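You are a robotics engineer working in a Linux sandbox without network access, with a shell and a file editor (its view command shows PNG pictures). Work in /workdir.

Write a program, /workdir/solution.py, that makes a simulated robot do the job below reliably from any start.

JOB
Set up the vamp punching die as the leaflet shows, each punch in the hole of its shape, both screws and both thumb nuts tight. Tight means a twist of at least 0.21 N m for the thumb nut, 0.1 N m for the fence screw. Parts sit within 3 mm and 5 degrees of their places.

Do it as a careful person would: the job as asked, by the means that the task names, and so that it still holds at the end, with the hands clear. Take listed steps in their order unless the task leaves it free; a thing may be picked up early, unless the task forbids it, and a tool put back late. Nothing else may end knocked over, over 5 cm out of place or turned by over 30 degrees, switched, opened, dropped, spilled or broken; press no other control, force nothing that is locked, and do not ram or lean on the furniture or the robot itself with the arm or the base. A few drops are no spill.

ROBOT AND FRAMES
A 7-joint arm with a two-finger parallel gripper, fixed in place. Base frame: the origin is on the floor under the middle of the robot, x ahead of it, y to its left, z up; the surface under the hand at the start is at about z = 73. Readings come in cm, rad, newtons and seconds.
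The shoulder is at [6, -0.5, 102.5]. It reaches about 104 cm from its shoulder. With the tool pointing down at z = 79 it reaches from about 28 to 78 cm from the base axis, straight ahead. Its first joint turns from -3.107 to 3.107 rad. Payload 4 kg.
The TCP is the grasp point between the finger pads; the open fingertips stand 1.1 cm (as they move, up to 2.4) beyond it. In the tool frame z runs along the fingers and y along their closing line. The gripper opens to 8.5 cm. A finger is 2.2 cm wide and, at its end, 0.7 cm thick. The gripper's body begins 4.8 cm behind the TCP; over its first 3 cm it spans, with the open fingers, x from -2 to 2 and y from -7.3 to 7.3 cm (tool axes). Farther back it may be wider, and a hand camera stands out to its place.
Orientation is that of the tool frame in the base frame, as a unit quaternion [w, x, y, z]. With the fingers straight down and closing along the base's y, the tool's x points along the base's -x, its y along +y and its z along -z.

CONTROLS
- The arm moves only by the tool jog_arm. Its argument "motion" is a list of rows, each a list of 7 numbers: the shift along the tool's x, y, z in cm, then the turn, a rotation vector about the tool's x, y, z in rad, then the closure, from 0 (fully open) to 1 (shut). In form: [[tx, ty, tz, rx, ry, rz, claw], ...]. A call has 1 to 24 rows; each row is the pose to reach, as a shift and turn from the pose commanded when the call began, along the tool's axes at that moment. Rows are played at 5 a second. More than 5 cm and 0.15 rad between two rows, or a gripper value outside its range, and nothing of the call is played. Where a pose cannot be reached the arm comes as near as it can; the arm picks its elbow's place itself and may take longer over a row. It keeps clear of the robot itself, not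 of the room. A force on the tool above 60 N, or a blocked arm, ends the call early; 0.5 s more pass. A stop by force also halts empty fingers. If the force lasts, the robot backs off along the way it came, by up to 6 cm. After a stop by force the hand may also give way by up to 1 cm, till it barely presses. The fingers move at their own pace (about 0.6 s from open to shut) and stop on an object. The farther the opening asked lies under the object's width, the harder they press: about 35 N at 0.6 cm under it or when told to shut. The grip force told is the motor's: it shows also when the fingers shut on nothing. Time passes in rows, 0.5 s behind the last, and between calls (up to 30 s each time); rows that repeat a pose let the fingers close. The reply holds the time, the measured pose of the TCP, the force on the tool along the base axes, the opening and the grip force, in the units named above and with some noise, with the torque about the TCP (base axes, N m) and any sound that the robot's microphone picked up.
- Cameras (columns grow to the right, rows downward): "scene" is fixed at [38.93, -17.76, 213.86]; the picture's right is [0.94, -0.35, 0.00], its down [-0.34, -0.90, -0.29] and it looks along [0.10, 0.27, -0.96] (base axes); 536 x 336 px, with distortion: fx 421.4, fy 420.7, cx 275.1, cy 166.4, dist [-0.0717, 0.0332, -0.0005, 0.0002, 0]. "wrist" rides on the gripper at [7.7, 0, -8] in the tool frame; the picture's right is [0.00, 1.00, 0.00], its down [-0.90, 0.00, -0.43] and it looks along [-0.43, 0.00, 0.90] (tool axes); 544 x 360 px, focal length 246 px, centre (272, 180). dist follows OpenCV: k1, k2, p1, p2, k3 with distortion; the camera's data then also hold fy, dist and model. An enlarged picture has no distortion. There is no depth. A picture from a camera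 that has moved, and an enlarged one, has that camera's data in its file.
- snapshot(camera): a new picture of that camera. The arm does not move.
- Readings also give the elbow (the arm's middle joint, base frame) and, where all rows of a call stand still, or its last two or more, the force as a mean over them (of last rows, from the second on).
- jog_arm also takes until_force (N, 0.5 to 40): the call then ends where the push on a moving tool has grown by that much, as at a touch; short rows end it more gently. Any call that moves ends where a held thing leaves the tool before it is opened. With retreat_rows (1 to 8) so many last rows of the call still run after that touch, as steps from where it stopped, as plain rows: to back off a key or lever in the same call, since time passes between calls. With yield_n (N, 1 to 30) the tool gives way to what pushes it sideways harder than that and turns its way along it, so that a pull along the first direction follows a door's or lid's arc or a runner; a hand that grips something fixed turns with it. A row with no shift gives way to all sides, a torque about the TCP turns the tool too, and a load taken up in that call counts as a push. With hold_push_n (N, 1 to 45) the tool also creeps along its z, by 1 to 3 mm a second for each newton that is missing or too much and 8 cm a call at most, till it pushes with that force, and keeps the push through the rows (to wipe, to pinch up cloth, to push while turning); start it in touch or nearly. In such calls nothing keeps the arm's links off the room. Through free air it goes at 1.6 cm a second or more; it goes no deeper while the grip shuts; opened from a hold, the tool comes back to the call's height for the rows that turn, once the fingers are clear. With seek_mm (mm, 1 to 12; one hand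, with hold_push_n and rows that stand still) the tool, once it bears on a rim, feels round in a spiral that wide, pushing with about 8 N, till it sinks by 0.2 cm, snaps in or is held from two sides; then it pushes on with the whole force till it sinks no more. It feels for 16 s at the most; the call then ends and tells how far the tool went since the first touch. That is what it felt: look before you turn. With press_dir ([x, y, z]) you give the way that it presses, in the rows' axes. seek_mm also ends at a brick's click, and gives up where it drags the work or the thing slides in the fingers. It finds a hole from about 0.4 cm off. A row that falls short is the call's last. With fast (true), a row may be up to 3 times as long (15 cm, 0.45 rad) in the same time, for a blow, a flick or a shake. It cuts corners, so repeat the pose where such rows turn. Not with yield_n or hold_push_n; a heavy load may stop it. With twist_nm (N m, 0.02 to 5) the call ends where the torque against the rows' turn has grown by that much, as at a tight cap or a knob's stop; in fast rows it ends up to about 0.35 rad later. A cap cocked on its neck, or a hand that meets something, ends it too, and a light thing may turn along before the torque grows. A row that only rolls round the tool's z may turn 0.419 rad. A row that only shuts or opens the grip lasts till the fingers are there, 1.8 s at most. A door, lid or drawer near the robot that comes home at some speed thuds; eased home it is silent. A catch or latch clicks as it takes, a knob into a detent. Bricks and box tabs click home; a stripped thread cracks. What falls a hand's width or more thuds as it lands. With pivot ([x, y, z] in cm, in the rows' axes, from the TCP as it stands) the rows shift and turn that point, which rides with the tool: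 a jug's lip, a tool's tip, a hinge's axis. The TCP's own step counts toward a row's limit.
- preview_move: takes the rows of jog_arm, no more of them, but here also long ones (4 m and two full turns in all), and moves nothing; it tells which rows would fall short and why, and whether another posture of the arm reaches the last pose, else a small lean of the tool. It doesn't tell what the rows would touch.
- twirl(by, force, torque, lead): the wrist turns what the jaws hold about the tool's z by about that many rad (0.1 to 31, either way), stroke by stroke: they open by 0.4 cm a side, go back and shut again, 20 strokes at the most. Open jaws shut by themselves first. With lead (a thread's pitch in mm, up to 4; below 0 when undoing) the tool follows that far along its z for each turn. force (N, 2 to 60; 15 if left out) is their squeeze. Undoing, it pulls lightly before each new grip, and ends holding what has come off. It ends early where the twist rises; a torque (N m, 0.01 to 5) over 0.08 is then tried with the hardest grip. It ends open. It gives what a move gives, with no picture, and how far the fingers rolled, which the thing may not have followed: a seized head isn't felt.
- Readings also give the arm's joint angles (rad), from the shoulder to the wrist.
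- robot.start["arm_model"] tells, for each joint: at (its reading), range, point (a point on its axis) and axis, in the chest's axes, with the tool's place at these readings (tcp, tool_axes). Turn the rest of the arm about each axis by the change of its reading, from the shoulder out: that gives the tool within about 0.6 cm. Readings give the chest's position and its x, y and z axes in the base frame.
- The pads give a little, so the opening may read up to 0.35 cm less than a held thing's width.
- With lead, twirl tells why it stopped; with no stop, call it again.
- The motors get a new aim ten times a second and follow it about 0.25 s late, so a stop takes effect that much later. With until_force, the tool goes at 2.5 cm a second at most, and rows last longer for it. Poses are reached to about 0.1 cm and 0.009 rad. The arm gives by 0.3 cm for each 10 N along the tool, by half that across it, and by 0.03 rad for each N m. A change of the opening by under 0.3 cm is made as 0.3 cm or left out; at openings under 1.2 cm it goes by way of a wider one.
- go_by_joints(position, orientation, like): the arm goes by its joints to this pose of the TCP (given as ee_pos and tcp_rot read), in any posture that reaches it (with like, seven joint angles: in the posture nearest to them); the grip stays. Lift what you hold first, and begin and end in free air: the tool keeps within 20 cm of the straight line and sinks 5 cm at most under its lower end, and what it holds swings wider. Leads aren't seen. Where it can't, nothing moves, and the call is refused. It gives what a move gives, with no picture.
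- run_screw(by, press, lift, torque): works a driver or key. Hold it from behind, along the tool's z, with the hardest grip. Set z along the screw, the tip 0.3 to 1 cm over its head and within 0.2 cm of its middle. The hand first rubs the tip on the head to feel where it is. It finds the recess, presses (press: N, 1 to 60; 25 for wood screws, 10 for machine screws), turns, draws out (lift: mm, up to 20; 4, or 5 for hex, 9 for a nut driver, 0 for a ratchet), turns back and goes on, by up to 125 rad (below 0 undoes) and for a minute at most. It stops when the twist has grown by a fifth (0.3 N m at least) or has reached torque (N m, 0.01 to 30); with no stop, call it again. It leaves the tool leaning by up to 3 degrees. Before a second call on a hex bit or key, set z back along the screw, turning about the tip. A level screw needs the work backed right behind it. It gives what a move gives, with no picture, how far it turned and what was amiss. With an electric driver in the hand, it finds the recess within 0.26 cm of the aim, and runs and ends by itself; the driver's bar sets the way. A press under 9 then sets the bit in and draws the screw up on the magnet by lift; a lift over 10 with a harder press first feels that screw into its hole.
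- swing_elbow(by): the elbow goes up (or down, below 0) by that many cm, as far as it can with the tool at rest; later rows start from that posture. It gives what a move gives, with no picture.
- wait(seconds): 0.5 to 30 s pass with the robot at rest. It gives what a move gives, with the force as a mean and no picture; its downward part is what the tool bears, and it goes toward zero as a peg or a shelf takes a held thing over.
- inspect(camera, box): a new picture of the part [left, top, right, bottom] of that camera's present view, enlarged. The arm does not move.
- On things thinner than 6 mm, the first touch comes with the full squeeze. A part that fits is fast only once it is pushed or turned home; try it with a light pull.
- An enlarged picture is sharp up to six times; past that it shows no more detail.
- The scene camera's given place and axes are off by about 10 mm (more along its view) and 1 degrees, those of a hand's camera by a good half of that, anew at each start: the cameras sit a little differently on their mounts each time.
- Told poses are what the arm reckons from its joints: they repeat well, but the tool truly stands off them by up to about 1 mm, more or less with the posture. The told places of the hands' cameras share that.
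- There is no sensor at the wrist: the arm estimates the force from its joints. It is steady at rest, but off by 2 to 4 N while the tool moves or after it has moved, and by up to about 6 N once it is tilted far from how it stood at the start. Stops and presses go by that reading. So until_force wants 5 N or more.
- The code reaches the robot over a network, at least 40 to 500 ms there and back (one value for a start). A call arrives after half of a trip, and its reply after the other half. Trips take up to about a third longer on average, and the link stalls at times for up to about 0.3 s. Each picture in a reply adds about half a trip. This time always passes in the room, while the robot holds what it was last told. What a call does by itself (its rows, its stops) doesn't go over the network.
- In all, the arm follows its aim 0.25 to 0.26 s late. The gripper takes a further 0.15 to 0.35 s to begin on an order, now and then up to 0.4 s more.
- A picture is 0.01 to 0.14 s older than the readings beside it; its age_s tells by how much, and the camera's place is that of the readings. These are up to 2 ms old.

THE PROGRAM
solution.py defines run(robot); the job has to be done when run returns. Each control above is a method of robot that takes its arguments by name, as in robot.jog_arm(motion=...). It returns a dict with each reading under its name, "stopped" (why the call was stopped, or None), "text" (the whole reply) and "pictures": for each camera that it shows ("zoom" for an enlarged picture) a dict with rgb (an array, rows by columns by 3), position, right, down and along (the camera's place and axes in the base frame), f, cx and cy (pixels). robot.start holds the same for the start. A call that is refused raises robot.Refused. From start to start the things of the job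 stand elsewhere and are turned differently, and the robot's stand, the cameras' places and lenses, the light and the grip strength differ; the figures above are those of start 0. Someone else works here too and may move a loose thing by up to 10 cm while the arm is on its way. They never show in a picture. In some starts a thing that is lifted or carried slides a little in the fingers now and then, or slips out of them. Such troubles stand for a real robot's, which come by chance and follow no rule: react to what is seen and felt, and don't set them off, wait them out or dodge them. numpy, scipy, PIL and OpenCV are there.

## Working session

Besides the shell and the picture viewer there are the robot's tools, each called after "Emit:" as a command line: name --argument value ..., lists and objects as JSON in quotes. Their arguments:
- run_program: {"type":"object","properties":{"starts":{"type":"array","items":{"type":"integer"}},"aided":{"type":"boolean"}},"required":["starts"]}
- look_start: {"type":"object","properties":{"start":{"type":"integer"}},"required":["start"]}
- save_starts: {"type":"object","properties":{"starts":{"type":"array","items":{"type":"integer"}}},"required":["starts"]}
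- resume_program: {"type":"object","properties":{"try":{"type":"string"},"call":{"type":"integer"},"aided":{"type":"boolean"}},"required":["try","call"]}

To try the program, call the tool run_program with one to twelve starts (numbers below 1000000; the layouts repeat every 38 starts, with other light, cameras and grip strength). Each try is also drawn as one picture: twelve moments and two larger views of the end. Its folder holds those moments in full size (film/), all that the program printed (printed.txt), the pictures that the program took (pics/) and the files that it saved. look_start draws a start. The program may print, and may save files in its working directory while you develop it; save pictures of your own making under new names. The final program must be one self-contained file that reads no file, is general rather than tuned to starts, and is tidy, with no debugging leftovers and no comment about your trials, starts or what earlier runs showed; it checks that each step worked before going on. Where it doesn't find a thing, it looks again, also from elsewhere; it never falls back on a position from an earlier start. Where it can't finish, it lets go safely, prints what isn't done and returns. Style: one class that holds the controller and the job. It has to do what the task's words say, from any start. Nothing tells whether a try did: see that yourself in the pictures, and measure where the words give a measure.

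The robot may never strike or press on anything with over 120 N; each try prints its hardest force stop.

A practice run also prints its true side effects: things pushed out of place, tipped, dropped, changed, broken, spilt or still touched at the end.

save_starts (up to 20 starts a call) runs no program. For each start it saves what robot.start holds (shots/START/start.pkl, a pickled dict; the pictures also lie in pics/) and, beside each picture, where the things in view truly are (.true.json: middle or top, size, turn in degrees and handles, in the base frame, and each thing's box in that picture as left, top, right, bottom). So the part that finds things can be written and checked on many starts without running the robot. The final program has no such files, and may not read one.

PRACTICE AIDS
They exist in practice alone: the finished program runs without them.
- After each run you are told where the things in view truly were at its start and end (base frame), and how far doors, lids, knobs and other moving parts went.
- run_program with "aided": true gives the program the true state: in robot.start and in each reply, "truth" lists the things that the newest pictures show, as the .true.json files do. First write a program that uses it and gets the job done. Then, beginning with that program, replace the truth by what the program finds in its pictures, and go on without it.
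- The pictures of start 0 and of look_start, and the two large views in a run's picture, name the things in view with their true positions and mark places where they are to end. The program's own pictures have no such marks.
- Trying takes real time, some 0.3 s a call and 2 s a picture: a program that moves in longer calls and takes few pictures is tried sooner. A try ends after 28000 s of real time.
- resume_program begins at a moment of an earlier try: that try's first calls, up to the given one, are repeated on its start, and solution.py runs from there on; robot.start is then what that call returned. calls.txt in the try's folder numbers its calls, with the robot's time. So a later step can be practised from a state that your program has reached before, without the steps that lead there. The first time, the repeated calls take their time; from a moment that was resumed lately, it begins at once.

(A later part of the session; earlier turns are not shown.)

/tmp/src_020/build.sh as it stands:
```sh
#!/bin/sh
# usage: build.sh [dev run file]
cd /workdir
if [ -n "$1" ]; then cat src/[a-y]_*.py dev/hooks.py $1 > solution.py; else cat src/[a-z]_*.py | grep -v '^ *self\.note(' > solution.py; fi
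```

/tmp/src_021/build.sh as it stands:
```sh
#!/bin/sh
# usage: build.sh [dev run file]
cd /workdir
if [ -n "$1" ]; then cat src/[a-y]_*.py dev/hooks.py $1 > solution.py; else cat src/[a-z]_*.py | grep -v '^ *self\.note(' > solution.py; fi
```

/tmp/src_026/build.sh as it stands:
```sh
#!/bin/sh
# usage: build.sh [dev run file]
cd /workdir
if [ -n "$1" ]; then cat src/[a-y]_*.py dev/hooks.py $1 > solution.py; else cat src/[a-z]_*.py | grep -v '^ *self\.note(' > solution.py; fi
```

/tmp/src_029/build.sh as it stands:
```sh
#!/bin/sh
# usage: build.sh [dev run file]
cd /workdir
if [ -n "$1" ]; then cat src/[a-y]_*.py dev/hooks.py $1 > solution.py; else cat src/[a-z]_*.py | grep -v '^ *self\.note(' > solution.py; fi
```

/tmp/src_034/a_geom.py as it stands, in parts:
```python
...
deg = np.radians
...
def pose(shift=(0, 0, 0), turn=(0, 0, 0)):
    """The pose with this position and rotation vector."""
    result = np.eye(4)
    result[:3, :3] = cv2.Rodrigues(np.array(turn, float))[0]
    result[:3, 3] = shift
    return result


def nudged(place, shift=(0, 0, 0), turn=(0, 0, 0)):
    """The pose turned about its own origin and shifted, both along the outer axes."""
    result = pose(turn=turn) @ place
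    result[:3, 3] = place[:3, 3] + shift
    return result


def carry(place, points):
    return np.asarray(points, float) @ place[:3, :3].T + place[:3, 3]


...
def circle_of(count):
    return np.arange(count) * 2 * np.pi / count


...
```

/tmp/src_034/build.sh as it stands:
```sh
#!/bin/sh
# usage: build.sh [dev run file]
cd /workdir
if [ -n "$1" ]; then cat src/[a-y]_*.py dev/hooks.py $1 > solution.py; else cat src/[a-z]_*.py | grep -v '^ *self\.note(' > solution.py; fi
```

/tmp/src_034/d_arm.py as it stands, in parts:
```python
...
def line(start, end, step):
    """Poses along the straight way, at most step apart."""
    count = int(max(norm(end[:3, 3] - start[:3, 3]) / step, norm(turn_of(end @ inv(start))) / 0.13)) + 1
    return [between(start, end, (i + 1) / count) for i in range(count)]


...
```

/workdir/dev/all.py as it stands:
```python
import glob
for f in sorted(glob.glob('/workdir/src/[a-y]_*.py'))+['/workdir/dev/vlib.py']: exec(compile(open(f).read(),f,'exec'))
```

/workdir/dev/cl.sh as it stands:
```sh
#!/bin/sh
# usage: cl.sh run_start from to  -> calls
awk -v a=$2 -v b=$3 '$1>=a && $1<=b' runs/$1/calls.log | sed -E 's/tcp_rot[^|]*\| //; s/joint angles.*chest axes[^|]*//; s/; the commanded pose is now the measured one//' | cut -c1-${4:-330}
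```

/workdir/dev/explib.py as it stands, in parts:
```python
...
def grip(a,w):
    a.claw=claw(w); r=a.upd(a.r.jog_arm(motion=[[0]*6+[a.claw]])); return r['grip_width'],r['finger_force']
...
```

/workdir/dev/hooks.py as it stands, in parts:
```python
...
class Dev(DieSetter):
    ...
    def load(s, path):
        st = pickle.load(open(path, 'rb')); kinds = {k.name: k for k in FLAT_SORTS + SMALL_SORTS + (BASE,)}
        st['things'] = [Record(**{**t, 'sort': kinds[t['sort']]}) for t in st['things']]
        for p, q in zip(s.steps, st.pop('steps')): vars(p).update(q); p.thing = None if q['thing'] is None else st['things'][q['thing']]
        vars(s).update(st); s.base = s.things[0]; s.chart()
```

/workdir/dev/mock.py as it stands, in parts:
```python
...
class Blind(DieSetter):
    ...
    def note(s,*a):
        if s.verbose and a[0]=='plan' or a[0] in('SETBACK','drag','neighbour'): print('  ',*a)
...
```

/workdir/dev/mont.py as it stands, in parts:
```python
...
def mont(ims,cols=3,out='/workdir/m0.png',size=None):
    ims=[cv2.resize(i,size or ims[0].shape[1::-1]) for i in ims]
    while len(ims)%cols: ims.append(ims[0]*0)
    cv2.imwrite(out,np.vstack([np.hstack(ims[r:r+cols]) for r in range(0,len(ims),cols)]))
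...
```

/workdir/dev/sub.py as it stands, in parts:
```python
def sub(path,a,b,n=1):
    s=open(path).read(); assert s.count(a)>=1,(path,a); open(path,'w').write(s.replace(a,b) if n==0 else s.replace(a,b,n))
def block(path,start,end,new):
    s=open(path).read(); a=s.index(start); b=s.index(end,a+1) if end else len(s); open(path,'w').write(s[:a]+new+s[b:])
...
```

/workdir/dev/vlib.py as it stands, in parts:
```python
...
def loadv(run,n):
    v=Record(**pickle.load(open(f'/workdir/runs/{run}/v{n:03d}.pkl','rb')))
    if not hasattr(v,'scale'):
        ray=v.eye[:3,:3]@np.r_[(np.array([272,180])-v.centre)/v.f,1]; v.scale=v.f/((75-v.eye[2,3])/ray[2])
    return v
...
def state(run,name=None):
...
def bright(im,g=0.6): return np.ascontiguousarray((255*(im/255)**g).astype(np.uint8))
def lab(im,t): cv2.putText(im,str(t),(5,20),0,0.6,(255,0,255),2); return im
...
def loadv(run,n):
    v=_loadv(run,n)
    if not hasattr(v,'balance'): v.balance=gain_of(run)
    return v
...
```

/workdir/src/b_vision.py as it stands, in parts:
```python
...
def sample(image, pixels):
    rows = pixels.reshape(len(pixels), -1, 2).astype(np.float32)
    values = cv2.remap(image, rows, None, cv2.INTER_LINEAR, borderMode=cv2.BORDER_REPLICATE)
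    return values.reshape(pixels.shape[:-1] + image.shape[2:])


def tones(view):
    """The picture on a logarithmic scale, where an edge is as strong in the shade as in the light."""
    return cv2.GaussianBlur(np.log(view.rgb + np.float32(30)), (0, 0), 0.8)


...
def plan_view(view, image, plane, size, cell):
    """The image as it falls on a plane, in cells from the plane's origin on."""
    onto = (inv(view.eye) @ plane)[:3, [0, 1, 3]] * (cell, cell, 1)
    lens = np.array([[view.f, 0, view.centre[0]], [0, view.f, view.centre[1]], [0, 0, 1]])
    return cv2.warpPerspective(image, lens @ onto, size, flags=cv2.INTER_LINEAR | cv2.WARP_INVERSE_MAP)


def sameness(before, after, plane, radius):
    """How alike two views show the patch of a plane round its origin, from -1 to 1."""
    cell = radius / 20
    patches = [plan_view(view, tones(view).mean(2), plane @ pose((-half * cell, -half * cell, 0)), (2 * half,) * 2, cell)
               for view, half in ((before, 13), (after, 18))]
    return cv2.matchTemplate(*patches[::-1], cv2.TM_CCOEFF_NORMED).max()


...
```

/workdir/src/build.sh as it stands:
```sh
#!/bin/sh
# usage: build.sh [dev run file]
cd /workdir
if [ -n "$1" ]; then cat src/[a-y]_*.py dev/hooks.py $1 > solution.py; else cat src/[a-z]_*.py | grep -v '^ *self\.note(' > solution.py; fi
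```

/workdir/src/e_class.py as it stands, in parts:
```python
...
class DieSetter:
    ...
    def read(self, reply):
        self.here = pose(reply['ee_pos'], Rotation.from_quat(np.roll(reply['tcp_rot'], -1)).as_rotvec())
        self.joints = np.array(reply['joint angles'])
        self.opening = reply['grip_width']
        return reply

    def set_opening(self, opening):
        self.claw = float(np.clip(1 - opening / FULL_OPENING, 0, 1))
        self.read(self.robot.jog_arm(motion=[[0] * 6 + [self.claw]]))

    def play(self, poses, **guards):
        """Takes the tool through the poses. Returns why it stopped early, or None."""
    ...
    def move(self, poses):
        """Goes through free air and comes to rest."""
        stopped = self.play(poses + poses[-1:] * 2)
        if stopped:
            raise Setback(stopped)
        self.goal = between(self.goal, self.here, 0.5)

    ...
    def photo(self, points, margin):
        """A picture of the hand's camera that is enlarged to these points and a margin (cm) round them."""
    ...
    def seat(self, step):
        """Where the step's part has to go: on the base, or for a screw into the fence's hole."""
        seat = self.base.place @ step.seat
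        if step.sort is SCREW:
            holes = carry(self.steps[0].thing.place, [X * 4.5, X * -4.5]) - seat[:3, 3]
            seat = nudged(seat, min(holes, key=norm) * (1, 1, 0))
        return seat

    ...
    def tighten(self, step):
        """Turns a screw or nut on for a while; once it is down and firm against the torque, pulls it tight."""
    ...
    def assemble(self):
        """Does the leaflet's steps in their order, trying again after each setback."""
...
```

```bash
cd /workdir && cat dev/c.sh; sh dev/c.sh 051_start36 7 9 | cut -c1-170; sh dev/c.sh 051_start36 27 60 | cut -c1-170; sh dev/c.sh 051_start36 83 85 | cut -c1-170;  sh dev/c.sh 051_start36 103 118 | cut -c1-170; cat > /tmp/t.py <<'E'
exec(open('/workdir/dev/all.py').read())
ims=[lab(bright(loadv('051_start36',n).rgb[:,90:450,::-1],.75),n) for n in list(range(4,14))+list(range(18,24))+[32,33]]
mont(ims,6,'/workdir/m0.png',(260,260))
E
OPENBLAS_NUM_THREADS=1 python3 /tmp/t.py
```

```text
#!/bin/sh
dev/cl.sh $1 $2 $3 900 | sed -E "s/time_s: [0-9.]+ \| ee_pos: //; s/\| moment[^|]*//; s/\| mean force: [^|]*//; s/ \| force:/ F/; s/\| grip_width:/w/; s/\| finger_force:/ff/; s/jog_arm/j/; s/, 'press_dir[^}]*//; s/\{\} //" | cut -c1-${4:-200}
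7 j 6 [46.29, -14.96, 86.26] F [-0.5, 2.9, -0.2] w 1.95 ff 0.0 | 
8 j 11 {'until_force': 7} [46.38, -15.02, 78.89] F [-1.3, 1.4, 4.3] w 1.95 ff 0.0 | 
9 j 3 [46.28, -15.01, 78.88] F [-1.0, 1.7, 1.0] w 1.95 ff 0.1 | 
27 j 1 [46.33, -14.98, 78.9] F [-0.5, 1.7, 1.4] w 1.05 ff 44.0 | 
28 j 2 [46.2, -14.84, 79.0] F [-3.1, 5.4, 3.6] w 1.05 ff 43.7 | 
29 j 1 [45.97, -14.94, 79.1] F [-3.8, 1.0, 3.4] w 1.89 ff 0.0 | 
30 j 9 [46.32, -15.02, 78.9] F [-0.4, 3.2, 1.0] w 1.91 ff 0.0 | 
32 snapshot 0 {'camera': 'wrist'} taken
33 j 1 [46.33, -15.01, 78.92] F [-0.2, 3.3, 1.5] w 1.07 ff 42.9 | 
34 j 2 [46.22, -14.86, 79.05] F [-1.8, 4.4, 5.9] w 1.05 ff 43.8 | 
35 j 1 [45.98, -14.97, 79.16] F [-5.8, 1.3, 5.3] w 1.91 ff 0.0 | 
36 j 9 [46.27, -15.04, 78.97] F [-0.1, 3.9, 0.6] w 1.95 ff 0.1 | 
38 snapshot 0 {'camera': 'wrist'} taken
39 j 1 [46.29, -15.01, 78.98] F [0.2, 5.3, 1.0] w 1.07 ff 43.6 | 
40 j 2 [46.24, -14.92, 79.04] F [-1.2, 6.5, 4.5] w 1.05 ff 43.7 | 
41 j 1 [46.02, -15.06, 79.17] F [-4.3, 2.0, 4.4] w 1.91 ff 0.0 | 
42 j 9 [46.27, -15.01, 78.94] F [-0.6, 2.2, 1.0] w 1.95 ff 0.1 | 
44 snapshot 0 {'camera': 'wrist'} taken
45 j 1 [46.28, -14.99, 78.95] F [-0.1, 2.5, 1.0] w 1.07 ff 44.2 | 
46 j 2 [46.24, -14.93, 79.05] F [-1.3, 7.6, 3.5] w 1.05 ff 43.3 | 
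47 j 1 [46.01, -15.04, 79.15] F [-4.2, 2.1, 4.1] w 1.91 ff 0.0 | 
48 j 9 [46.29, -15.07, 78.89] F [-0.1, 2.5, -0.7] w 1.95 ff 0.1 | 
50 snapshot 0 {'camera': 'wrist'} taken
51 j 1 [46.36, -15.01, 78.91] F [2.7, 3.5, -0.7] w 1.07 ff 43.7 | 
52 j 2 [46.2, -14.81, 78.99] F [0.5, 7.2, 0.7] w 1.05 ff 44.0 | 
53 j 1 [45.92, -15.01, 79.11] F [-4.2, 4.4, 3.8] w 1.85 ff 0.0 | 
54 j 9 [46.22, -14.98, 78.97] F [-0.8, 3.2, 0.1] w 1.91 ff 0.0 | 
56 snapshot 0 {'camera': 'wrist'} taken
57 j 1 [46.24, -14.97, 78.98] F [-0.3, 4.0, 0.1] w 1.07 ff 44.0 | 
58 j 2 [46.25, -14.91, 79.01] F [-2.1, 6.6, 3.2] w 1.05 ff 43.8 | 
59 j 1 [46.23, -15.04, 79.25] F [-1.0, 1.5, 4.9] w 1.95 ff 0.0 | 
60 j 9 [46.31, -15.01, 78.89] F [0.8, 3.1, 2.0] w 1.95 ff 0.0 | 
83 j 6 [46.27, -23.98, 86.34] F [0.1, 3.2, 0.5] w 1.91 ff 0.0 | 
84 j 11 {'until_force': 7} [46.29, -23.94, 78.91] F [-0.1, 3.2, 5.3] w 1.91 ff 0.1 | 
85 j 3 [46.26, -24.0, 78.9] F [-0.3, 3.6, 1.5] w 1.91 ff 0.1 | 
103 j 1 [46.26, -23.97, 78.9] F [0.7, 2.3, 0.1] w 1.05 ff 43.5 | 
104 j 2 [46.31, -24.08, 79.26] F [-0.7, 3.5, 6.4] w 0.0 ff 33.7 | 
105 j 1 [46.22, -24.1, 79.33] F [-1.8, 2.1, 2.5] w 1.89 ff 0.0 | 
106 j 9 [46.28, -23.98, 78.9] F [0.0, 3.0, 2.2] w 1.89 ff 0.0 | 
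108 snapshot 0 {'camera': 'wrist'} taken
109 j 1 [46.28, -24.01, 78.91] F [0.2, 2.5, 2.2] w 1.05 ff 43.8 | 
110 j 2 [46.35, -24.01, 79.24] F [0.9, 2.9, 1.6] w 0.0 ff 33.8 | | stopped in row 2: the held thing left the tool
111 j 1 [46.22, -24.1, 79.35] F [-3.3, 2.3, 3.7] w 1.85 ff 0.1 | 
112 j 9 [46.26, -24.0, 78.89] F [0.4, 2.5, 0.5] w 1.89 ff 0.0 | 
114 snapshot 0 {'camera': 'wrist'} taken
115 j 1 [46.25, -24.03, 78.9] F [0.4, 2.2, 1.6] w 1.05 ff 43.8 | 
116 j 2 [46.35, -24.02, 79.25] F [0.6, 3.5, 1.5] w 0.0 ff 34.9 | | stopped in row 2: the held thing left the tool
117 j 1 [46.23, -24.07, 79.33] F [-1.8, 2.8, 3.4] w 1.85 ff 0.0 | 
118 j 9 [46.26, -23.97, 78.9] F [-0.1, 4.0, 1.2] w 1.89 ff 0.4 | 
```

View /workdir/m0.png

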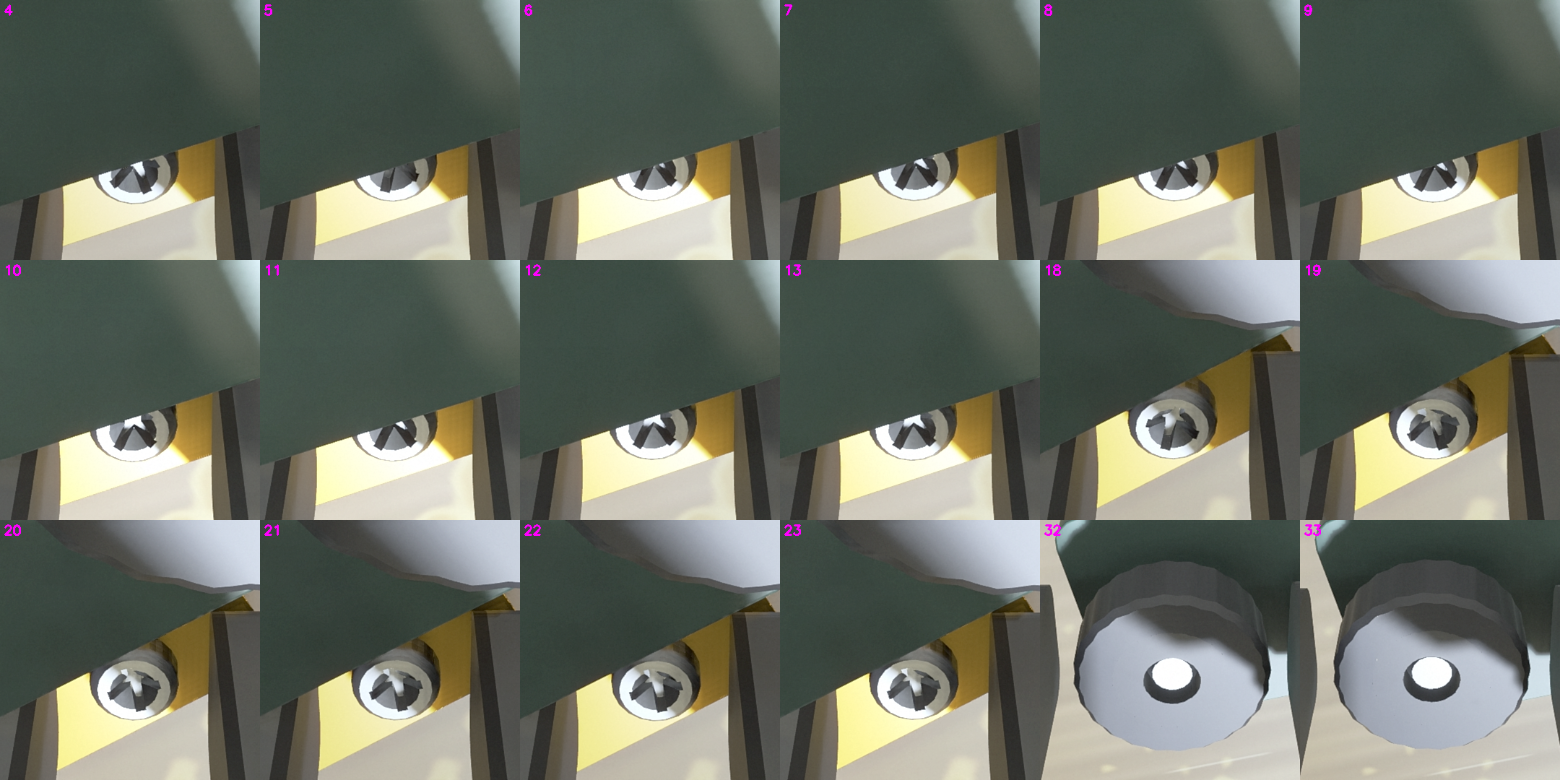

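```bash
cd /workdir
cat > dev/run_y.py <<'E'
import traceback
class T(Dev):
    def truth(s):
        T = s.robot.snapshot(camera='wrist')['truth']
        return ' '.join('%.0f@%.1f,%.1f' % (-t['yaw'], *t['centre'][:2]) for t in T if ('fence screw' in t['name'] or 'nut' in t['name']) and norm(np.array(t['centre'])[:2] - s.here[:2, 3]) < 2)
    def pull_tight(s, sort, home, opening):
        tool = s.goal; s.note('as left', s.truth()); top = home @ pose(Z * sort.body.top)
        def undo():
            s.set_opening(0); s.play([tool @ pose(turn=-Z * deg(4 * i)) for i in range(1, 11)]); s.set_opening(opening); s.move(line(s.goal, tool, 1))
            s.note('undone', s.truth())
        def strokes(name, n, step, rows, first, deep=0, side=0):
            out = []
            for k in range(n):
                base = nudged(tool, -Z * deep) @ pose(turn=-Z * deg(7 * k))
                s.move(line(s.goal, base, 1))
                if first: s.set_opening(0)
                s.claw = 1
                way = [base @ pose(turn=Z * deg(step * i)) @ pose(Y * side) for i in range(1, rows + 1)]
                s.play(way + way[-1:]); w = s.opening
                s.set_opening(opening); out.append('%s(%.1f)' % (s.truth(), w))
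            s.move(line(s.goal, tool, 1)); s.photo(carry(home, sort.body.points), 0.5)
            s.note(name, *out)
        undo(); strokes('slow', 2, 4, 12, True)
        strokes('slow deep', 2, 4, 12, True, 0.3)
        strokes('slow side', 2, 4, 12, True, 0, 0.12)
        strokes('rolling', 4, 5, 12, False)
        strokes('quick deep', 4, 22.5, 2, True, 0.25)
        strokes('quick rolling deep', 4, 22.5, 5, False, 0.25)
        strokes('slow', 2, 4, 12, True)
        return True
def run(robot):
    s = T(robot); s.load('/workdir/runs/034_start88/state_t257.pkl'); s.goal = s.here
    for step in s.steps:
        if step.sort.thread and step.tight:
            try:
                step.tight = False; s.tighten(step); s.note('result', step.tight)
            except Exception: s.note(traceback.format_exc())
E
src/build.sh dev/run_y.py
```

```text
(no output)
```

Emit:
resume_program --try "034_start88" --call 257 --aided true

```text
start 88: the program ran to its end; ended at 1277 s after 245 calls; force stops 0; side effects: none; picture: runs/052_start88/film.png
truly, at the start (base frame, cm): nylon pad middle [43.1, 60.8, 74.4], turned -45.0 degrees; brass fence middle [45.6, 32.2, 74.4], turned -45.0 degrees; guide plate middle [34.7, 56.6, 74.4], turned -45.0 degrees; strike plate middle [28.3, 50.2, 75.1], turned -45.0 degrees; round punch middle [67.2, 19.9, 75.7], turned -153.0 degrees; round punch middle [64.6, 25.2, 75.7], turned 7.0 degrees; diamond punch middle [72.2, 16.3, 75.7], turned 88.0 degrees; diamond punch middle [65.8, 13.6, 75.7], turned 177.0 degrees; slot punch middle [57.6, 17.9, 74.5], turned -61.0 degrees; slot punch middle [71.2, 4.3, 74.5], turned 30.0 degrees; large punch middle [63.4, 17.9, 75.7], turned 97.0 degrees; rubber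 spring middle [68.3, 39.4, 75.1], turned 143.0 degrees; bronze bush middle [79.1, 28.8, 74.6], turned -120.0 degrees; rubber spring middle [37.9, 38.3, 75.1], turned 149.0 degrees; bronze bush middle [80.5, 10.3, 74.6], turned -59.0 degrees; thumb nut middle [52.0, 22.4, 74.7], turned 170.0 degrees
truly, at the end (base frame, cm): nylon pad middle [43.2, 60.9, 74.4], turned -45.0 degrees; brass fence middle [52.0, 38.5, 76.0], turned -26.0 degrees; guide plate middle [34.7, 56.6, 74.4], turned -45.0 degrees; strike plate middle [28.3, 50.3, 75.1], turned -45.0 degrees; round punch middle [67.3, 19.9, 75.7], turned -153.0 degrees; round punch middle [64.6, 25.3, 75.7], turned 7.0 degrees; diamond punch middle [72.2, 16.4, 75.7], turned 88.0 degrees; slot punch middle [57.7, 17.9, 74.5], turned -61.0 degrees; slot punch middle [71.2, 4.3, 74.5], turned 30.0 degrees; large punch middle [63.4, 18.0, 75.7], turned 97.0 degrees; rubber spring middle [68.3, 39.5, 75.1], turned 143.0 degrees; bronze bush middle [79.2, 28.8, 74.6], turned -120.0 degrees; rubber spring middle [37.9, 38.4, 75.1], turned 149.0 degrees; bronze bush middle [80.5, 10.4, 74.6], turned -59.0 degrees; thumb nut middle [52.0, 22.5, 74.7], turned 170.0 degrees; fence screw middle [48.1, 40.5, 75.8], turned -154.0 degrees
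```

```bash
cd /workdir && cat runs/052_start88/log.txt | cut -c1-200
```

```text
   v0   v1   v2   v3[6 t892 r5 c1] die 0.58 [0.02 0.01 0.00 t0 h-0.1]
[6 t892 r6 c2] examine screw 0.8 [-4.49 -3.74 0.86 t1 h-0.2] was [-4.52 -3.72 0.86 t0 h-0.2]
[10 t900 r19 c2] as left 174@46.9,39.8
[15 t908 r39 c2] undone 167@46.9,39.8
   v4[27 t926 r82 c2] slow 171@46.9,39.8(1.1) 171@46.9,39.8(1.1)
   v5[39 t946 r166 c2] slow deep 176@46.9,39.8(1.1) 177@46.9,39.8(1.1)
   v6[51 t965 r238 c2] slow side 176@46.9,39.8(1.1) 177@46.9,39.8(1.1)
   v7[69 t999 r352 c2] rolling 177@46.9,39.8(1.1) 176@46.9,39.8(1.1) 175@46.9,39.8(1.1) 175@46.9,39.8(1.1)
   v8[91 t1029 r472 c2] quick deep 175@46.9,39.8(1.1) 173@46.9,39.8(1.1) 177@46.9,39.8(1.1) 179@46.9,39.8(1.1)
[105 t1052 r563 c2] Traceback (most recent call last):
  File "solution.py", line 1993, in run
    step.tight = False; s.tighten(step); s.note('result', step.tight)
                        ~~~~~~~~~^^^^^^
  File "solution.py", line 1806, in tighten
    step.firm = step.tight = self.pull_tight(step.sort, home, opening)
                             ~~~~~~~~~~~~~~~^^^^^^^^^^^^^^^^^^^^^^^^^^
  File "solution.py", line 1985, in pull_tight
    strokes('quick rolling deep', 4, 22.5, 5, False, 0.25)
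    ~~~~~~~^^^^^^^^^^^^^^^^^^^^^^^^^^^^^^^^^^^^^^^^^^^^^^^
  File "solution.py", line 1976, in strokes
    s.play(way + way[-1:]); w = s.opening
    ~~~~~~^^^^^^^^^^^^^^^^
  File "solution.py", line 1205, in play
    reply = self.read(self.robot.jog_arm(motion=rows, **guards))
                      ~~~~~~~~~~~~~~~~~~^^^^^^^^^^^^^^^^^^^^^^^
  File "solution.py", line 1930, in call
    try: r = a(**kw)
             ~^^^^^^
           ~~~~~~~~~~~~^^
Refused: row 1 steps farther than a row can; nothing moved

   v9   v10   v11   v12[113 t1063 r586 c5] die 0.57 [-0.99 2.52 -0.00 t0 h18.2]
[113 t1063 r588 c7] examine screw 0.35 [0.93 -2.86 2.92 t93 h94.1] was [4.51 -3.70 0.86 t0 h-0.1]
   v13   v14   v15   v16[119 t1072 r596 c8] die 0.58 [-1.00 2.51 -0.00 t0 h18.1]
[119 t1072 r596 c8] examine screw 0.82 [4.54 -3.72 0.86 t1 h-0.1] was [4.51 -3.70 0.86 t0 h-0.1]
[123 t1080 r608 c9] as left 
[128 t1088 r628 c9] undone 
   v17[140 t1107 r680 c9] slow (1.1) (1.1)
   v18[152 t1127 r751 c9] slow deep (1.1) (1.1)
   v19[164 t1146 r820 c9] slow side (1.1) (1.1)
   v20[182 t1180 r931 c9] rolling (1.1) (1.1) (1.1) (1.1)
   v21[204 t1210 r1055 c9] quick deep (1.1) (1.1) (1.1) (1.1)
   v22[230 t1254 r1236 c9] quick rolling deep (1.1) (1.1) (1.1) (1.1)
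   v23[242 t1274 r1317 c9] slow (1.1) (1.1)
[244 t1277 r1325 c9] result True
```

```bash
cd /workdir && sh dev/c.sh 052_start88 100 109 | cut -c1-170
python3 - <<'E'
s=open('dev/run_y.py').read()
a=s.index("        undo(); strokes('slow'"); b=s.index("        return True")
s=s[:a]+'''        for deep in (0, 0.15, 0.3, 0.6):
            undo(); strokes('deep %.2f' % deep, 3, 4, 12, True, deep)
'''+s[b:]
s=s.replace("s.robot.snapshot(camera='wrist')['truth']","s.robot.inspect(camera='wrist', box=[200, 180, 344, 300])['truth']")
s=s.replace("s.set_opening(0); s.play([tool @ pose(turn=-Z * deg(4 * i)) for i in range(1, 11)])","s.move([nudged(tool, -0.3 * Z)]); s.set_opening(0); s.play([nudged(tool, -0.3 * Z) @ pose(turn=-Z * deg(4 * i)) for i in range(1, 10)])")
open('dev/run_y.py','w').write(s)
E
src/build.sh dev/run_y.py
```

```text
100 j 3 [47.09, 39.53, 78.94] F [-3.0, -8.3, 19.7] w 1.05 ff 30.7 | 
101 j 1 [47.09, 39.53, 78.94] F [-0.6, 0.1, -0.2] w 1.91 ff 0.1 | 
102 snapshot 0 {'camera': 'wrist'} taken
103 j 12 [46.28, 39.41, 77.85] F [-11.7, -9.5, 5.8] w 3.59 ff 30.7 | 
104 j 7 [46.54, 39.06, 77.98] F [-10.8, -14.4, 8.5] w 2.04 ff 16.9 | 
105 j {'motion': [[np.float64(0.4505888397956497), np.float64(-0.015160437513628722), np.float64(-0.3703251663019671), np.float64(0.0033345715368059913), np.float64(0.011
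106 swing_elbow 0 {'by': 30} [46.36, 39.2, 77.96] F [-10.1, -11.3, 7.6] w 1.55 ff 2.0 | 
107 j 9 [44.1, 40.64, 91.1] F [-1.6, -0.4, -1.6] w 0.0 ff 25.6 | 
```

Emit:
resume_program --try "034_start88" --call 257 --aided true

```text
start 88: the program ran to its end; ended at 1224 s after 209 calls; force stops 0; side effects: none; picture: runs/053_start88/film.png
truly, at the start (base frame, cm): nylon pad middle [43.1, 60.8, 74.4], turned -45.0 degrees; brass fence middle [45.6, 32.2, 74.4], turned -45.0 degrees; guide plate middle [34.7, 56.6, 74.4], turned -45.0 degrees; strike plate middle [28.3, 50.2, 75.1], turned -45.0 degrees; round punch middle [67.2, 19.9, 75.7], turned -153.0 degrees; round punch middle [64.6, 25.2, 75.7], turned 7.0 degrees; diamond punch middle [72.2, 16.3, 75.7], turned 88.0 degrees; diamond punch middle [65.8, 13.6, 75.7], turned 177.0 degrees; slot punch middle [57.6, 17.9, 74.5], turned -61.0 degrees; slot punch middle [71.2, 4.3, 74.5], turned 30.0 degrees; large punch middle [63.4, 17.9, 75.7], turned 97.0 degrees; rubber spring middle [68.3, 39.4, 75.1], turned 143.0 degrees; bronze bush middle [79.1, 28.8, 74.6], turned -120.0 degrees; rubber spring middle [37.9, 38.3, 75.1], turned 149.0 degrees; bronze bush middle [80.5, 10.3, 74.6], turned -59.0 degrees; thumb nut middle [52.0, 22.4, 74.7], turned 170.0 degrees
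truly, at the end (base frame, cm): nylon pad middle [43.1, 60.8, 74.4], turned -45.0 degrees; brass fence middle [49.9, 36.7, 76.0], turned -45.0 degrees; guide plate middle [34.7, 56.6, 74.4], turned -45.0 degrees; strike plate middle [28.3, 50.2, 75.1], turned -45.0 degrees; round punch middle [67.2, 19.9, 75.7], turned -153.0 degrees; round punch middle [64.6, 25.3, 75.7], turned 7.0 degrees; diamond punch middle [72.2, 16.3, 75.7], turned 88.0 degrees; slot punch middle [57.6, 17.9, 74.5], turned -61.0 degrees; slot punch middle [71.2, 4.3, 74.5], turned 30.0 degrees; large punch middle [63.4, 18.0, 75.7], turned 97.0 degrees; rubber spring middle [68.3, 39.5, 75.1], turned 143.0 degrees; bronze bush middle [79.1, 28.8, 74.6], turned -120.0 degrees; rubber spring middle [37.9, 38.3, 75.1], turned 149.0 degrees; bronze bush middle [80.5, 10.3, 74.6], turned -59.0 degrees; thumb nut middle [52.0, 22.4, 74.7], turned 170.0 degrees; fence screw middle [46.9, 39.8, 75.8], turned -163.0 degrees
```

```bash
cd /workdir && cat runs/053_start88/log.txt | cut -c1-200
```

```text
   v0   v1   v2   v3[6 t892 r6 c1] die 0.58 [0.01 0.00 0.00 t0 h-0.1]
[6 t892 r6 c2] examine screw 0.77 [-4.48 -3.74 0.84 t1 h-0.3] was [-4.52 -3.72 0.86 t0 h-0.2]
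[10 t900 r19 c2] as left 
[16 t909 r50 c2] undone 
   v4[33 t936 r152 c2] deep 0.00 (1.1) (1.1) (1.1)
[39 t946 r184 c2] undone 
   v5[56 t974 r293 c3] deep 0.15 (1.1) (1.1) (1.1)
[62 t984 r327 c3] undone 
   v6[79 t1012 r441 c3] deep 0.30 (1.1) (1.1) (1.1)
[85 t1022 r478 c3] undone 
   v7[102 t1052 r618 c3] deep 0.60 (1.1) (1.1) (1.1)
[104 t1055 r627 c3] result True
   v8   v9   v10   v11[110 t1060 r632 c4] die 0.53 [0.00 -0.00 0.00 t0 h-0.0]
[110 t1060 r633 c4] examine screw 0.81 [4.49 -3.73 0.85 t0 h-0.1] was [4.51 -3.70 0.86 t0 h-0.1]
[114 t1068 r645 c4] as left 
[120 t1077 r678 c4] undone 
   v12[137 t1106 r791 c5] deep 0.00 (1.1) (1.1) (1.1)
[143 t1115 r830 c5] undone 
   v13[160 t1144 r941 c5] deep 0.15 (1.1) (1.1) (1.1)
[166 t1153 r976 c5] undone 
   v14[183 t1182 r1103 c5] deep 0.30 (1.1) (1.1) (1.1)
[189 t1192 r1149 c5] undone 
   v15[206 t1221 r1286 c5] deep 0.60 (1.1) (1.1) (1.1)
[208 t1223 r1294 c5] result True
```

```bash
cd /workdir && cat > dev/recess.py <<'E'
def recess(v, home):
    top = home @ pose(Z * 2.22); cell = 0.01
    im = plan_view(v, tones(v).mean(2), top @ pose((-0.8, -0.8, 0)), (160, 160), cell)
    yy, xx = np.mgrid[-50:51, -50:51]; r = np.hypot(xx, yy) * cell
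    T = np.float32(((r > .33) & (r < .41)) / ((r > .33) & (r < .41)).sum() - ((r > .44) & (r < .5)) / ((r > .44) & (r < .5)).sum())
    sc = cv2.matchTemplate(im, T, cv2.TM_CCORR); cy, cx = np.unravel_index(sc.argmax(), sc.shape); c = np.array([cx, cy]) + 50
    a = circle_of(180); ring = np.mean([sample(im, c + rr / cell * np.c_[np.cos(a), np.sin(a)]) for rr in (.27, .29, .31)], axis=0)
    h = (-(ring - ring.mean()) * np.exp(4j * a)).sum()
    return -np.degrees(np.angle(h) / 4), im, c
E
cat > /tmp/t.py <<'E'
exec(open('/workdir/dev/all.py').read()); exec(open('/workdir/dev/recess.py').read())
s=state('034_start88','t257'); ims=[]
for run,ns,k in (('052_start88',range(4,9),1),('053_start88',range(4,8),1),('053_start88',range(12,16),2)):
    home=s.base.place@s.steps[k].seat@pose(-Z*.57)
    for n in ns:
        a,im,c=recess(loadv(run,n),home); print(run,n,round(a,1),c)
        im=cv2.cvtColor(cv2.resize(np.uint8(255*(im-im.min())/np.ptp(im)),(240,240)),cv2.COLOR_GRAY2BGR); cv2.circle(im,tuple(int(x*1.5) for x in c),44,(0,0,255)); ims.append(lab(im,'%d %.1f'%(n,a)))
mont(ims,5,'/workdir/m0.png',(240,240))
E
OPENBLAS_NUM_THREADS=1 python3 /tmp/t.py; sh dev/c.sh 053_start88 57 102 | grep -v '^$' | cut -c1-120
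```

```text
052_start88 4 36.9 [81 77]
052_start88 5 40.7 [78 77]
052_start88 6 41.8 [78 78]
052_start88 7 39.9 [80 80]
052_start88 8 44.2 [78 75]
053_start88 4 38.2 [82 76]
053_start88 5 42.1 [81 80]
053_start88 6 41.0 [78 76]
053_start88 7 42.0 [79 77]
053_start88 12 27.0 [80 79]
053_start88 13 26.8 [78 82]
053_start88 14 25.6 [77 80]
053_start88 15 27.0 [78 79]
57 j 3 [46.98, 39.79, 78.95] F [-2.1, -2.8, 8.9] w 1.95 ff 0.6 | 
58 j 1 [47.03, 39.83, 78.96] F [-3.0, -2.6, 10.4] w 1.07 ff 31.0 | 
59 j 9 [47.01, 39.97, 78.96] F [-3.0, -2.0, 12.4] w 1.05 ff 30.4 | 
60 j 1 [47.0, 39.96, 78.95] F [-1.0, -0.9, -0.3] w 1.91 ff 0.0 | 
61 j 7 [47.18, 39.97, 78.95] F [0.6, 0.9, 5.4] w 1.91 ff 0.4 | 
63 j 3 [47.17, 39.96, 78.95] F [0.6, 0.2, 10.0] w 1.91 ff 0.3 | 
64 j 1 [47.18, 39.96, 78.97] F [-0.1, -1.1, 10.3] w 1.05 ff 30.6 | 
65 j 13 [47.25, 39.77, 78.95] F [1.5, -2.2, 11.9] w 1.05 ff 30.8 | 
66 j 1 [47.24, 39.77, 78.94] F [-1.7, -0.9, -0.1] w 1.91 ff 0.0 | 
68 j 10 [46.96, 39.91, 78.94] F [-0.3, -1.4, 12.3] w 1.91 ff 0.0 | 
69 j 1 [47.04, 39.86, 78.94] F [1.2, -2.0, 12.2] w 1.07 ff 30.7 | 
70 j 13 [47.28, 39.82, 78.96] F [2.6, -1.4, 14.6] w 1.05 ff 31.5 | 
71 j 1 [47.28, 39.82, 78.96] F [-0.9, -0.6, 0.2] w 1.95 ff 0.0 | 
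73 j 10 [47.04, 39.86, 78.92] F [-1.3, -1.2, 14.2] w 1.99 ff 0.6 | 
74 j 1 [47.02, 39.86, 78.94] F [-0.6, -1.5, 14.0] w 1.07 ff 30.8 | 
75 j 13 [47.31, 39.86, 78.95] F [0.8, -0.3, 15.6] w 1.05 ff 30.1 | 
76 j 1 [47.32, 39.86, 78.95] F [-1.8, 0.3, -0.3] w 1.91 ff 0.1 | 
78 j 7 [46.95, 39.78, 78.95] F [0.3, -2.4, 12.7] w 1.95 ff 1.0 | 
80 j 3 [46.95, 39.78, 78.95] F [-1.9, -4.5, 18.3] w 1.95 ff 0.3 | 
81 j 1 [47.01, 39.82, 78.95] F [-0.8, -2.4, 17.5] w 1.07 ff 30.7 | 
82 j 9 [46.99, 39.85, 78.95] F [-3.5, -3.6, 19.2] w 1.07 ff 31.2 | 
83 j 1 [46.98, 39.84, 78.94] F [-0.7, -0.6, -0.6] w 1.91 ff 0.1 | 
84 j 7 [47.28, 40.13, 78.94] F [3.0, 2.0, 11.3] w 1.95 ff 1.0 | 
86 j 3 [47.28, 40.13, 78.93] F [3.3, 2.0, 19.7] w 1.95 ff 0.9 | 
87 j 1 [47.21, 40.04, 78.95] F [2.3, 0.1, 20.6] w 1.05 ff 26.2 | 
88 j 13 [47.34, 39.79, 78.95] F [2.8, -1.8, 24.5] w 1.05 ff 25.2 | 
89 j 1 [47.34, 39.79, 78.94] F [-1.2, -0.8, -1.0] w 1.91 ff 0.1 | 
91 j 10 [46.94, 39.81, 78.91] F [-2.4, -1.8, 26.4] w 1.99 ff 1.4 | 
92 j 1 [46.96, 39.81, 78.94] F [-1.2, -2.1, 25.7] w 1.07 ff 31.3 | 
93 j 13 [47.33, 39.82, 78.95] F [-0.4, -2.7, 30.3] w 1.05 ff 31.1 | 
94 j 1 [47.34, 39.82, 78.94] F [-2.4, -0.7, 0.8] w 1.95 ff 0.3 | 
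96 j 10 [47.07, 39.89, 78.91] F [-2.3, -1.2, 27.9] w 2.04 ff 1.3 | 
97 j 1 [47.03, 39.91, 78.93] F [-2.5, -1.7, 29.6] w 1.07 ff 30.9 | 
98 j 13 [47.34, 39.87, 78.95] F [-0.4, -1.3, 33.7] w 1.05 ff 31.0 | 
99 j 1 [47.35, 39.88, 78.94] F [-2.7, -0.4, 1.6] w 1.91 ff 0.1 | 
101 j 7 [47.02, 39.85, 78.94] F [0.1, -0.2, 24.2] w 1.95 ff 0.8 | 
```

View /workdir/m0.png

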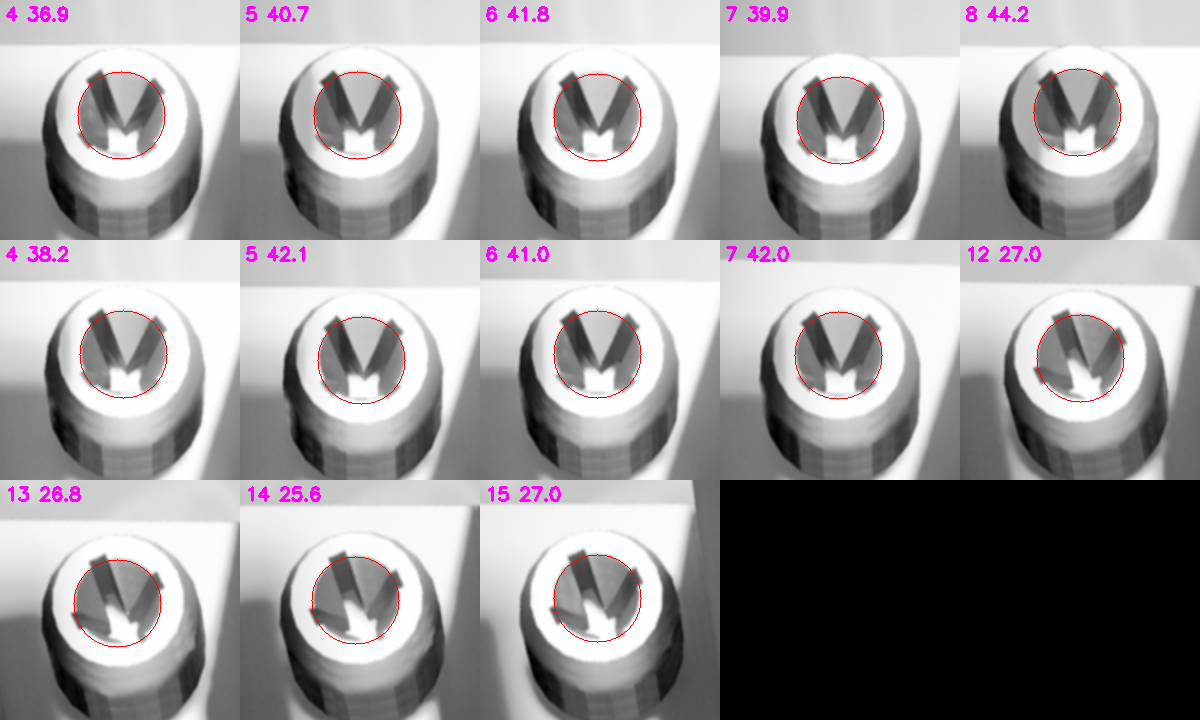

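```bash
cd /workdir && cat > /tmp/t.py <<'E'
exec(open('/workdir/dev/all.py').read()); exec(open('/workdir/dev/recess.py').read())
s=state('034_start88','t257'); ims=[]
for run,ns,k in (('053_start88',(0,2,8,10),1),('053_start88',(0,2,8,10),2)):
    home=s.base.place@s.steps[k].seat@pose(-Z*.57)
    for n in ns:
        a,im,c=recess(loadv(run,n),home); print(run,n,round(a,1),c)
        im=cv2.cvtColor(cv2.resize(np.uint8(255*(im-im.min())/np.ptp(im)),(240,240)),cv2.COLOR_GRAY2BGR); ims.append(lab(im,'%d %.1f'%(n,a)))
mont(ims,4,'/workdir/m0.png',(240,240))
E
OPENBLAS_NUM_THREADS=1 python3 /tmp/t.py; ls runs/053_start88 runs/053_start88/pics | head -60; grep -c . runs/053_start88/calls.txt
```

```text
053_start88 0 -2.5 [74 81]
053_start88 2 41.2 [82 80]
053_start88 8 -5.1 [72 81]
053_start88 10 43.7 [81 79]
053_start88 0 20.9 [75 81]
053_start88 2 19.4 [84 81]
053_start88 8 15.0 [74 81]
053_start88 10 9.2 [80 80]
runs/053_start88:
calls.log
calls.txt
film
film.png
log.txt
pics
printed.txt
solution.py
v000.pkl
v001.pkl
v002.pkl
v003.pkl
v004.pkl
v005.pkl
v006.pkl
v007.pkl
v008.pkl
v009.pkl
v010.pkl
v011.pkl
v012.pkl
v013.pkl
v014.pkl
v015.pkl

runs/053_start88/pics:
299_zoom.json
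299_zoom.png
300_wrist.json
300_wrist.png
302_zoom.json
302_zoom.png
303_zoom.json
303_zoom.png
305_zoom.json
305_zoom.png
306_zoom.json
306_zoom.png
310_zoom.json
310_zoom.png
316_zoom.json
316_zoom.png
321_zoom.json
321_zoom.png
326_zoom.json
326_zoom.png
332_zoom.json
332_zoom.png
334_zoom.json
334_zoom.png
340_zoom.json
340_zoom.png
345_zoom.json
345_zoom.png
350_zoom.json
350_zoom.png
355_zoom.json
355_zoom.png
357_zoom.json
466
```

View /workdir/m0.png

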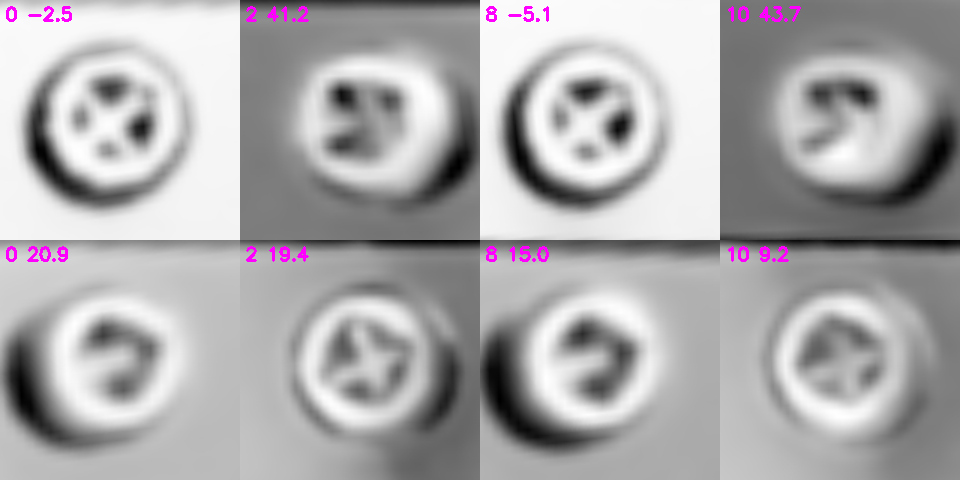

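```bash
cd /workdir
cat > /tmp/e.py <<'E'
exec(open('/workdir/dev/sub.py').read())
block(C,'    def pull_tight(','    def assemble(','''    def pull_tight(self, sort, home, opening):
        """Wrenches at a screw or nut with the hardest grip. Returns whether it stands fast as the fingers slip."""
        tool, top, slips = self.goal, home @ pose(Z * sort.body.top), 0
        stroke = [tool @ pose(Z * 0.15, Z * angle) for angle in deg(np.arange(0, 49, 4))]
        after = self.photo(carry(home, sort.body.points), 0.5)
        for _ in range(9):
            self.play(stroke[:1])
            self.set_opening(0)
            self.play(stroke[1:])
            on_head = abs(self.opening - np.ptp(sort.outline[:, 0])) < 0.3
            self.set_opening(opening)
            self.move(line(self.goal @ pose(Z * -0.25), tool, 1))
            before, after = after, self.photo(carry(home, sort.body.points), 0.5)
            self.note('wrenched', on_head, round(sameness(before, after, top, sort.outline.max()), 3))
            slips = slips + on_head if sameness(before, after, top, sort.outline.max()) > 0.9 else 0
            if slips == 3:
                return True
        return False

''')
E
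python3 /tmp/e.py; grep -n "def assemble" src/e_class.py
cat > dev/run_y.py <<'E'
import traceback
exec(open('/workdir/dev/recess.py').read())
class T(Dev):
    home = None
    def photo(s, *a):
        v = super().photo(*a)
        if s.home is not None: print(' angle %.1f' % recess(v, s.home)[0], file=s.log, end='')
        return v
    def pull_tight(s, sort, home, opening):
        s.home = home
        try: return super().pull_tight(sort, home, opening)
        finally: s.home = None
def run(robot):
    s = T(robot); s.load('/workdir/runs/034_start88/state_t257.pkl'); s.goal = s.here
    for k in (1, 2, 1, 2, 1):
        step = s.steps[k]
        try:
            step.tight = False; step.firm = True; s.tighten(step); s.note('result', k, step.tight)
        except Exception: s.note(traceback.format_exc())
E
src/build.sh dev/run_y.py
```

```text
728:    def assemble(self):
```

Emit:
resume_program --try "034_start88" --call 257

```text
start 88: the program ran to its end; ended at 1112 s after 151 calls; force stops 0; side effects: none; picture: runs/054_start88/film.png
truly, at the start (base frame, cm): nylon pad middle [43.1, 60.8, 74.4], turned -45.0 degrees; brass fence middle [45.6, 32.2, 74.4], turned -45.0 degrees; guide plate middle [34.7, 56.6, 74.4], turned -45.0 degrees; strike plate middle [28.3, 50.2, 75.1], turned -45.0 degrees; round punch middle [67.2, 19.9, 75.7], turned -153.0 degrees; round punch middle [64.6, 25.2, 75.7], turned 7.0 degrees; diamond punch middle [72.2, 16.3, 75.7], turned 88.0 degrees; diamond punch middle [65.8, 13.6, 75.7], turned 177.0 degrees; slot punch middle [57.6, 17.9, 74.5], turned -61.0 degrees; slot punch middle [71.2, 4.3, 74.5], turned 30.0 degrees; large punch middle [63.4, 17.9, 75.7], turned 97.0 degrees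; rubber spring middle [68.3, 39.4, 75.1], turned 143.0 degrees; bronze bush middle [79.1, 28.8, 74.6], turned -120.0 degrees; rubber spring middle [37.9, 38.3, 75.1], turned 149.0 degrees; bronze bush middle [80.5, 10.3, 74.6], turned -59.0 degrees; thumb nut middle [52.0, 22.4, 74.7], turned 170.0 degrees
truly, at the end (base frame, cm): nylon pad middle [43.1, 60.8, 74.4], turned -45.0 degrees; brass fence middle [50.1, 36.7, 76.0], turned -45.0 degrees; guide plate middle [34.7, 56.6, 74.4], turned -45.0 degrees; strike plate middle [28.3, 50.2, 75.1], turned -45.0 degrees; round punch middle [67.2, 19.9, 75.7], turned -153.0 degrees; round punch middle [64.6, 25.2, 75.7], turned 7.0 degrees; diamond punch middle [72.2, 16.3, 75.7], turned 88.0 degrees; slot punch middle [57.6, 17.9, 74.5], turned -61.0 degrees; slot punch middle [71.2, 4.3, 74.5], turned 30.0 degrees; large punch middle [63.4, 18.0, 75.7], turned 97.0 degrees; rubber spring middle [68.3, 39.4, 75.1], turned 143.0 degrees; bronze bush middle [79.1, 28.8, 74.6], turned -120.0 degrees; rubber spring middle [37.9, 38.3, 75.1], turned 149.0 degrees; bronze bush middle [80.5, 10.3, 74.6], turned -59.0 degrees; thumb nut middle [52.0, 22.4, 74.7], turned 170.0 degrees; fence screw middle [46.9, 39.8, 75.8], turned -176.0 degrees
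```

```bash
cd /workdir && cat runs/054_start88/log.txt | cut -c1-200
```

```text
   v0   v1   v2   v3[6 t892 r7 c1] die 0.58 [0.01 0.01 0.00 t0 h-0.1]
[6 t892 r8 c2] examine screw 0.8 [-4.48 -3.74 0.84 t1 h-0.2] was [-4.52 -3.72 0.86 t0 h-0.2]
   v4 angle 39.7   v5 angle 40.3[16 t910 r50 c2] wrenched True 0.965
   v6 angle 40.2[22 t920 r76 c2] wrenched True 0.957
   v7 angle 40.6[28 t929 r104 c2] wrenched True 0.969
[30 t932 r106 c2] result 1 True
   v8   v9   v10   v11[36 t937 r112 c3] die 0.57 [0.04 0.01 0.00 t0 h-0.1]
[36 t937 r113 c4] examine screw 0.75 [4.49 -3.73 0.85 t0 h-0.1] was [4.51 -3.70 0.86 t0 h-0.1]
   v12 angle 20.7   v13 angle 24.0[46 t955 r159 c4] wrenched True 0.965
   v14 angle 25.4[52 t964 r184 c4] wrenched True 0.954
   v15 angle 25.2[58 t974 r212 c4] wrenched True 0.96
[60 t977 r214 c4] result 2 True
   v16   v17   v18   v19[66 t982 r220 c5] die 0.58 [0.02 0.00 0.00 t0 h-0.1]
[66 t982 r221 c5] examine screw 0.82 [-4.46 -3.74 0.88 t2 h-0.3] was [-4.51 -3.73 0.84 t0 h-0.3]
   v20 angle 40.2   v21 angle 39.7[76 t1000 r263 c6] wrenched True 0.975
   v22 angle 39.7[82 t1009 r291 c6] wrenched True 0.953
   v23 angle 40.0[88 t1019 r318 c6] wrenched True 0.976
[90 t1022 r320 c6] result 1 True
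   v24   v25   v26   v27[96 t1027 r326 c6] die 0.58 [0.03 0.01 0.00 t0 h-0.1]
[96 t1027 r326 c7] examine screw 0.78 [4.48 -3.71 0.86 t1 h-0.2] was [4.50 -3.72 0.85 t0 h-0.1]
   v28 angle 24.2   v29 angle 25.8[106 t1045 r363 c7] wrenched True 0.986
   v30 angle 26.0[112 t1054 r387 c7] wrenched True 0.96
   v31 angle 26.6[118 t1064 r416 c7] wrenched True 0.985
[120 t1067 r417 c7] result 2 True
   v32   v33   v34   v35[126 t1073 r422 c8] die 0.58 [0.03 0.01 0.00 t0 h-0.1]
[126 t1073 r423 c9] examine screw 0.81 [-4.47 -3.74 0.85 t2 h-0.3] was [-4.52 -3.72 0.88 t0 h-0.3]
   v36 angle 39.6   v37 angle 39.9[136 t1090 r457 c9] wrenched True 0.939
   v38 angle 40.4[142 t1100 r481 c9] wrenched True 0.968
   v39 angle 41.1[148 t1109 r505 c9] wrenched True 0.948
[150 t1112 r506 c9] result 1 True
```

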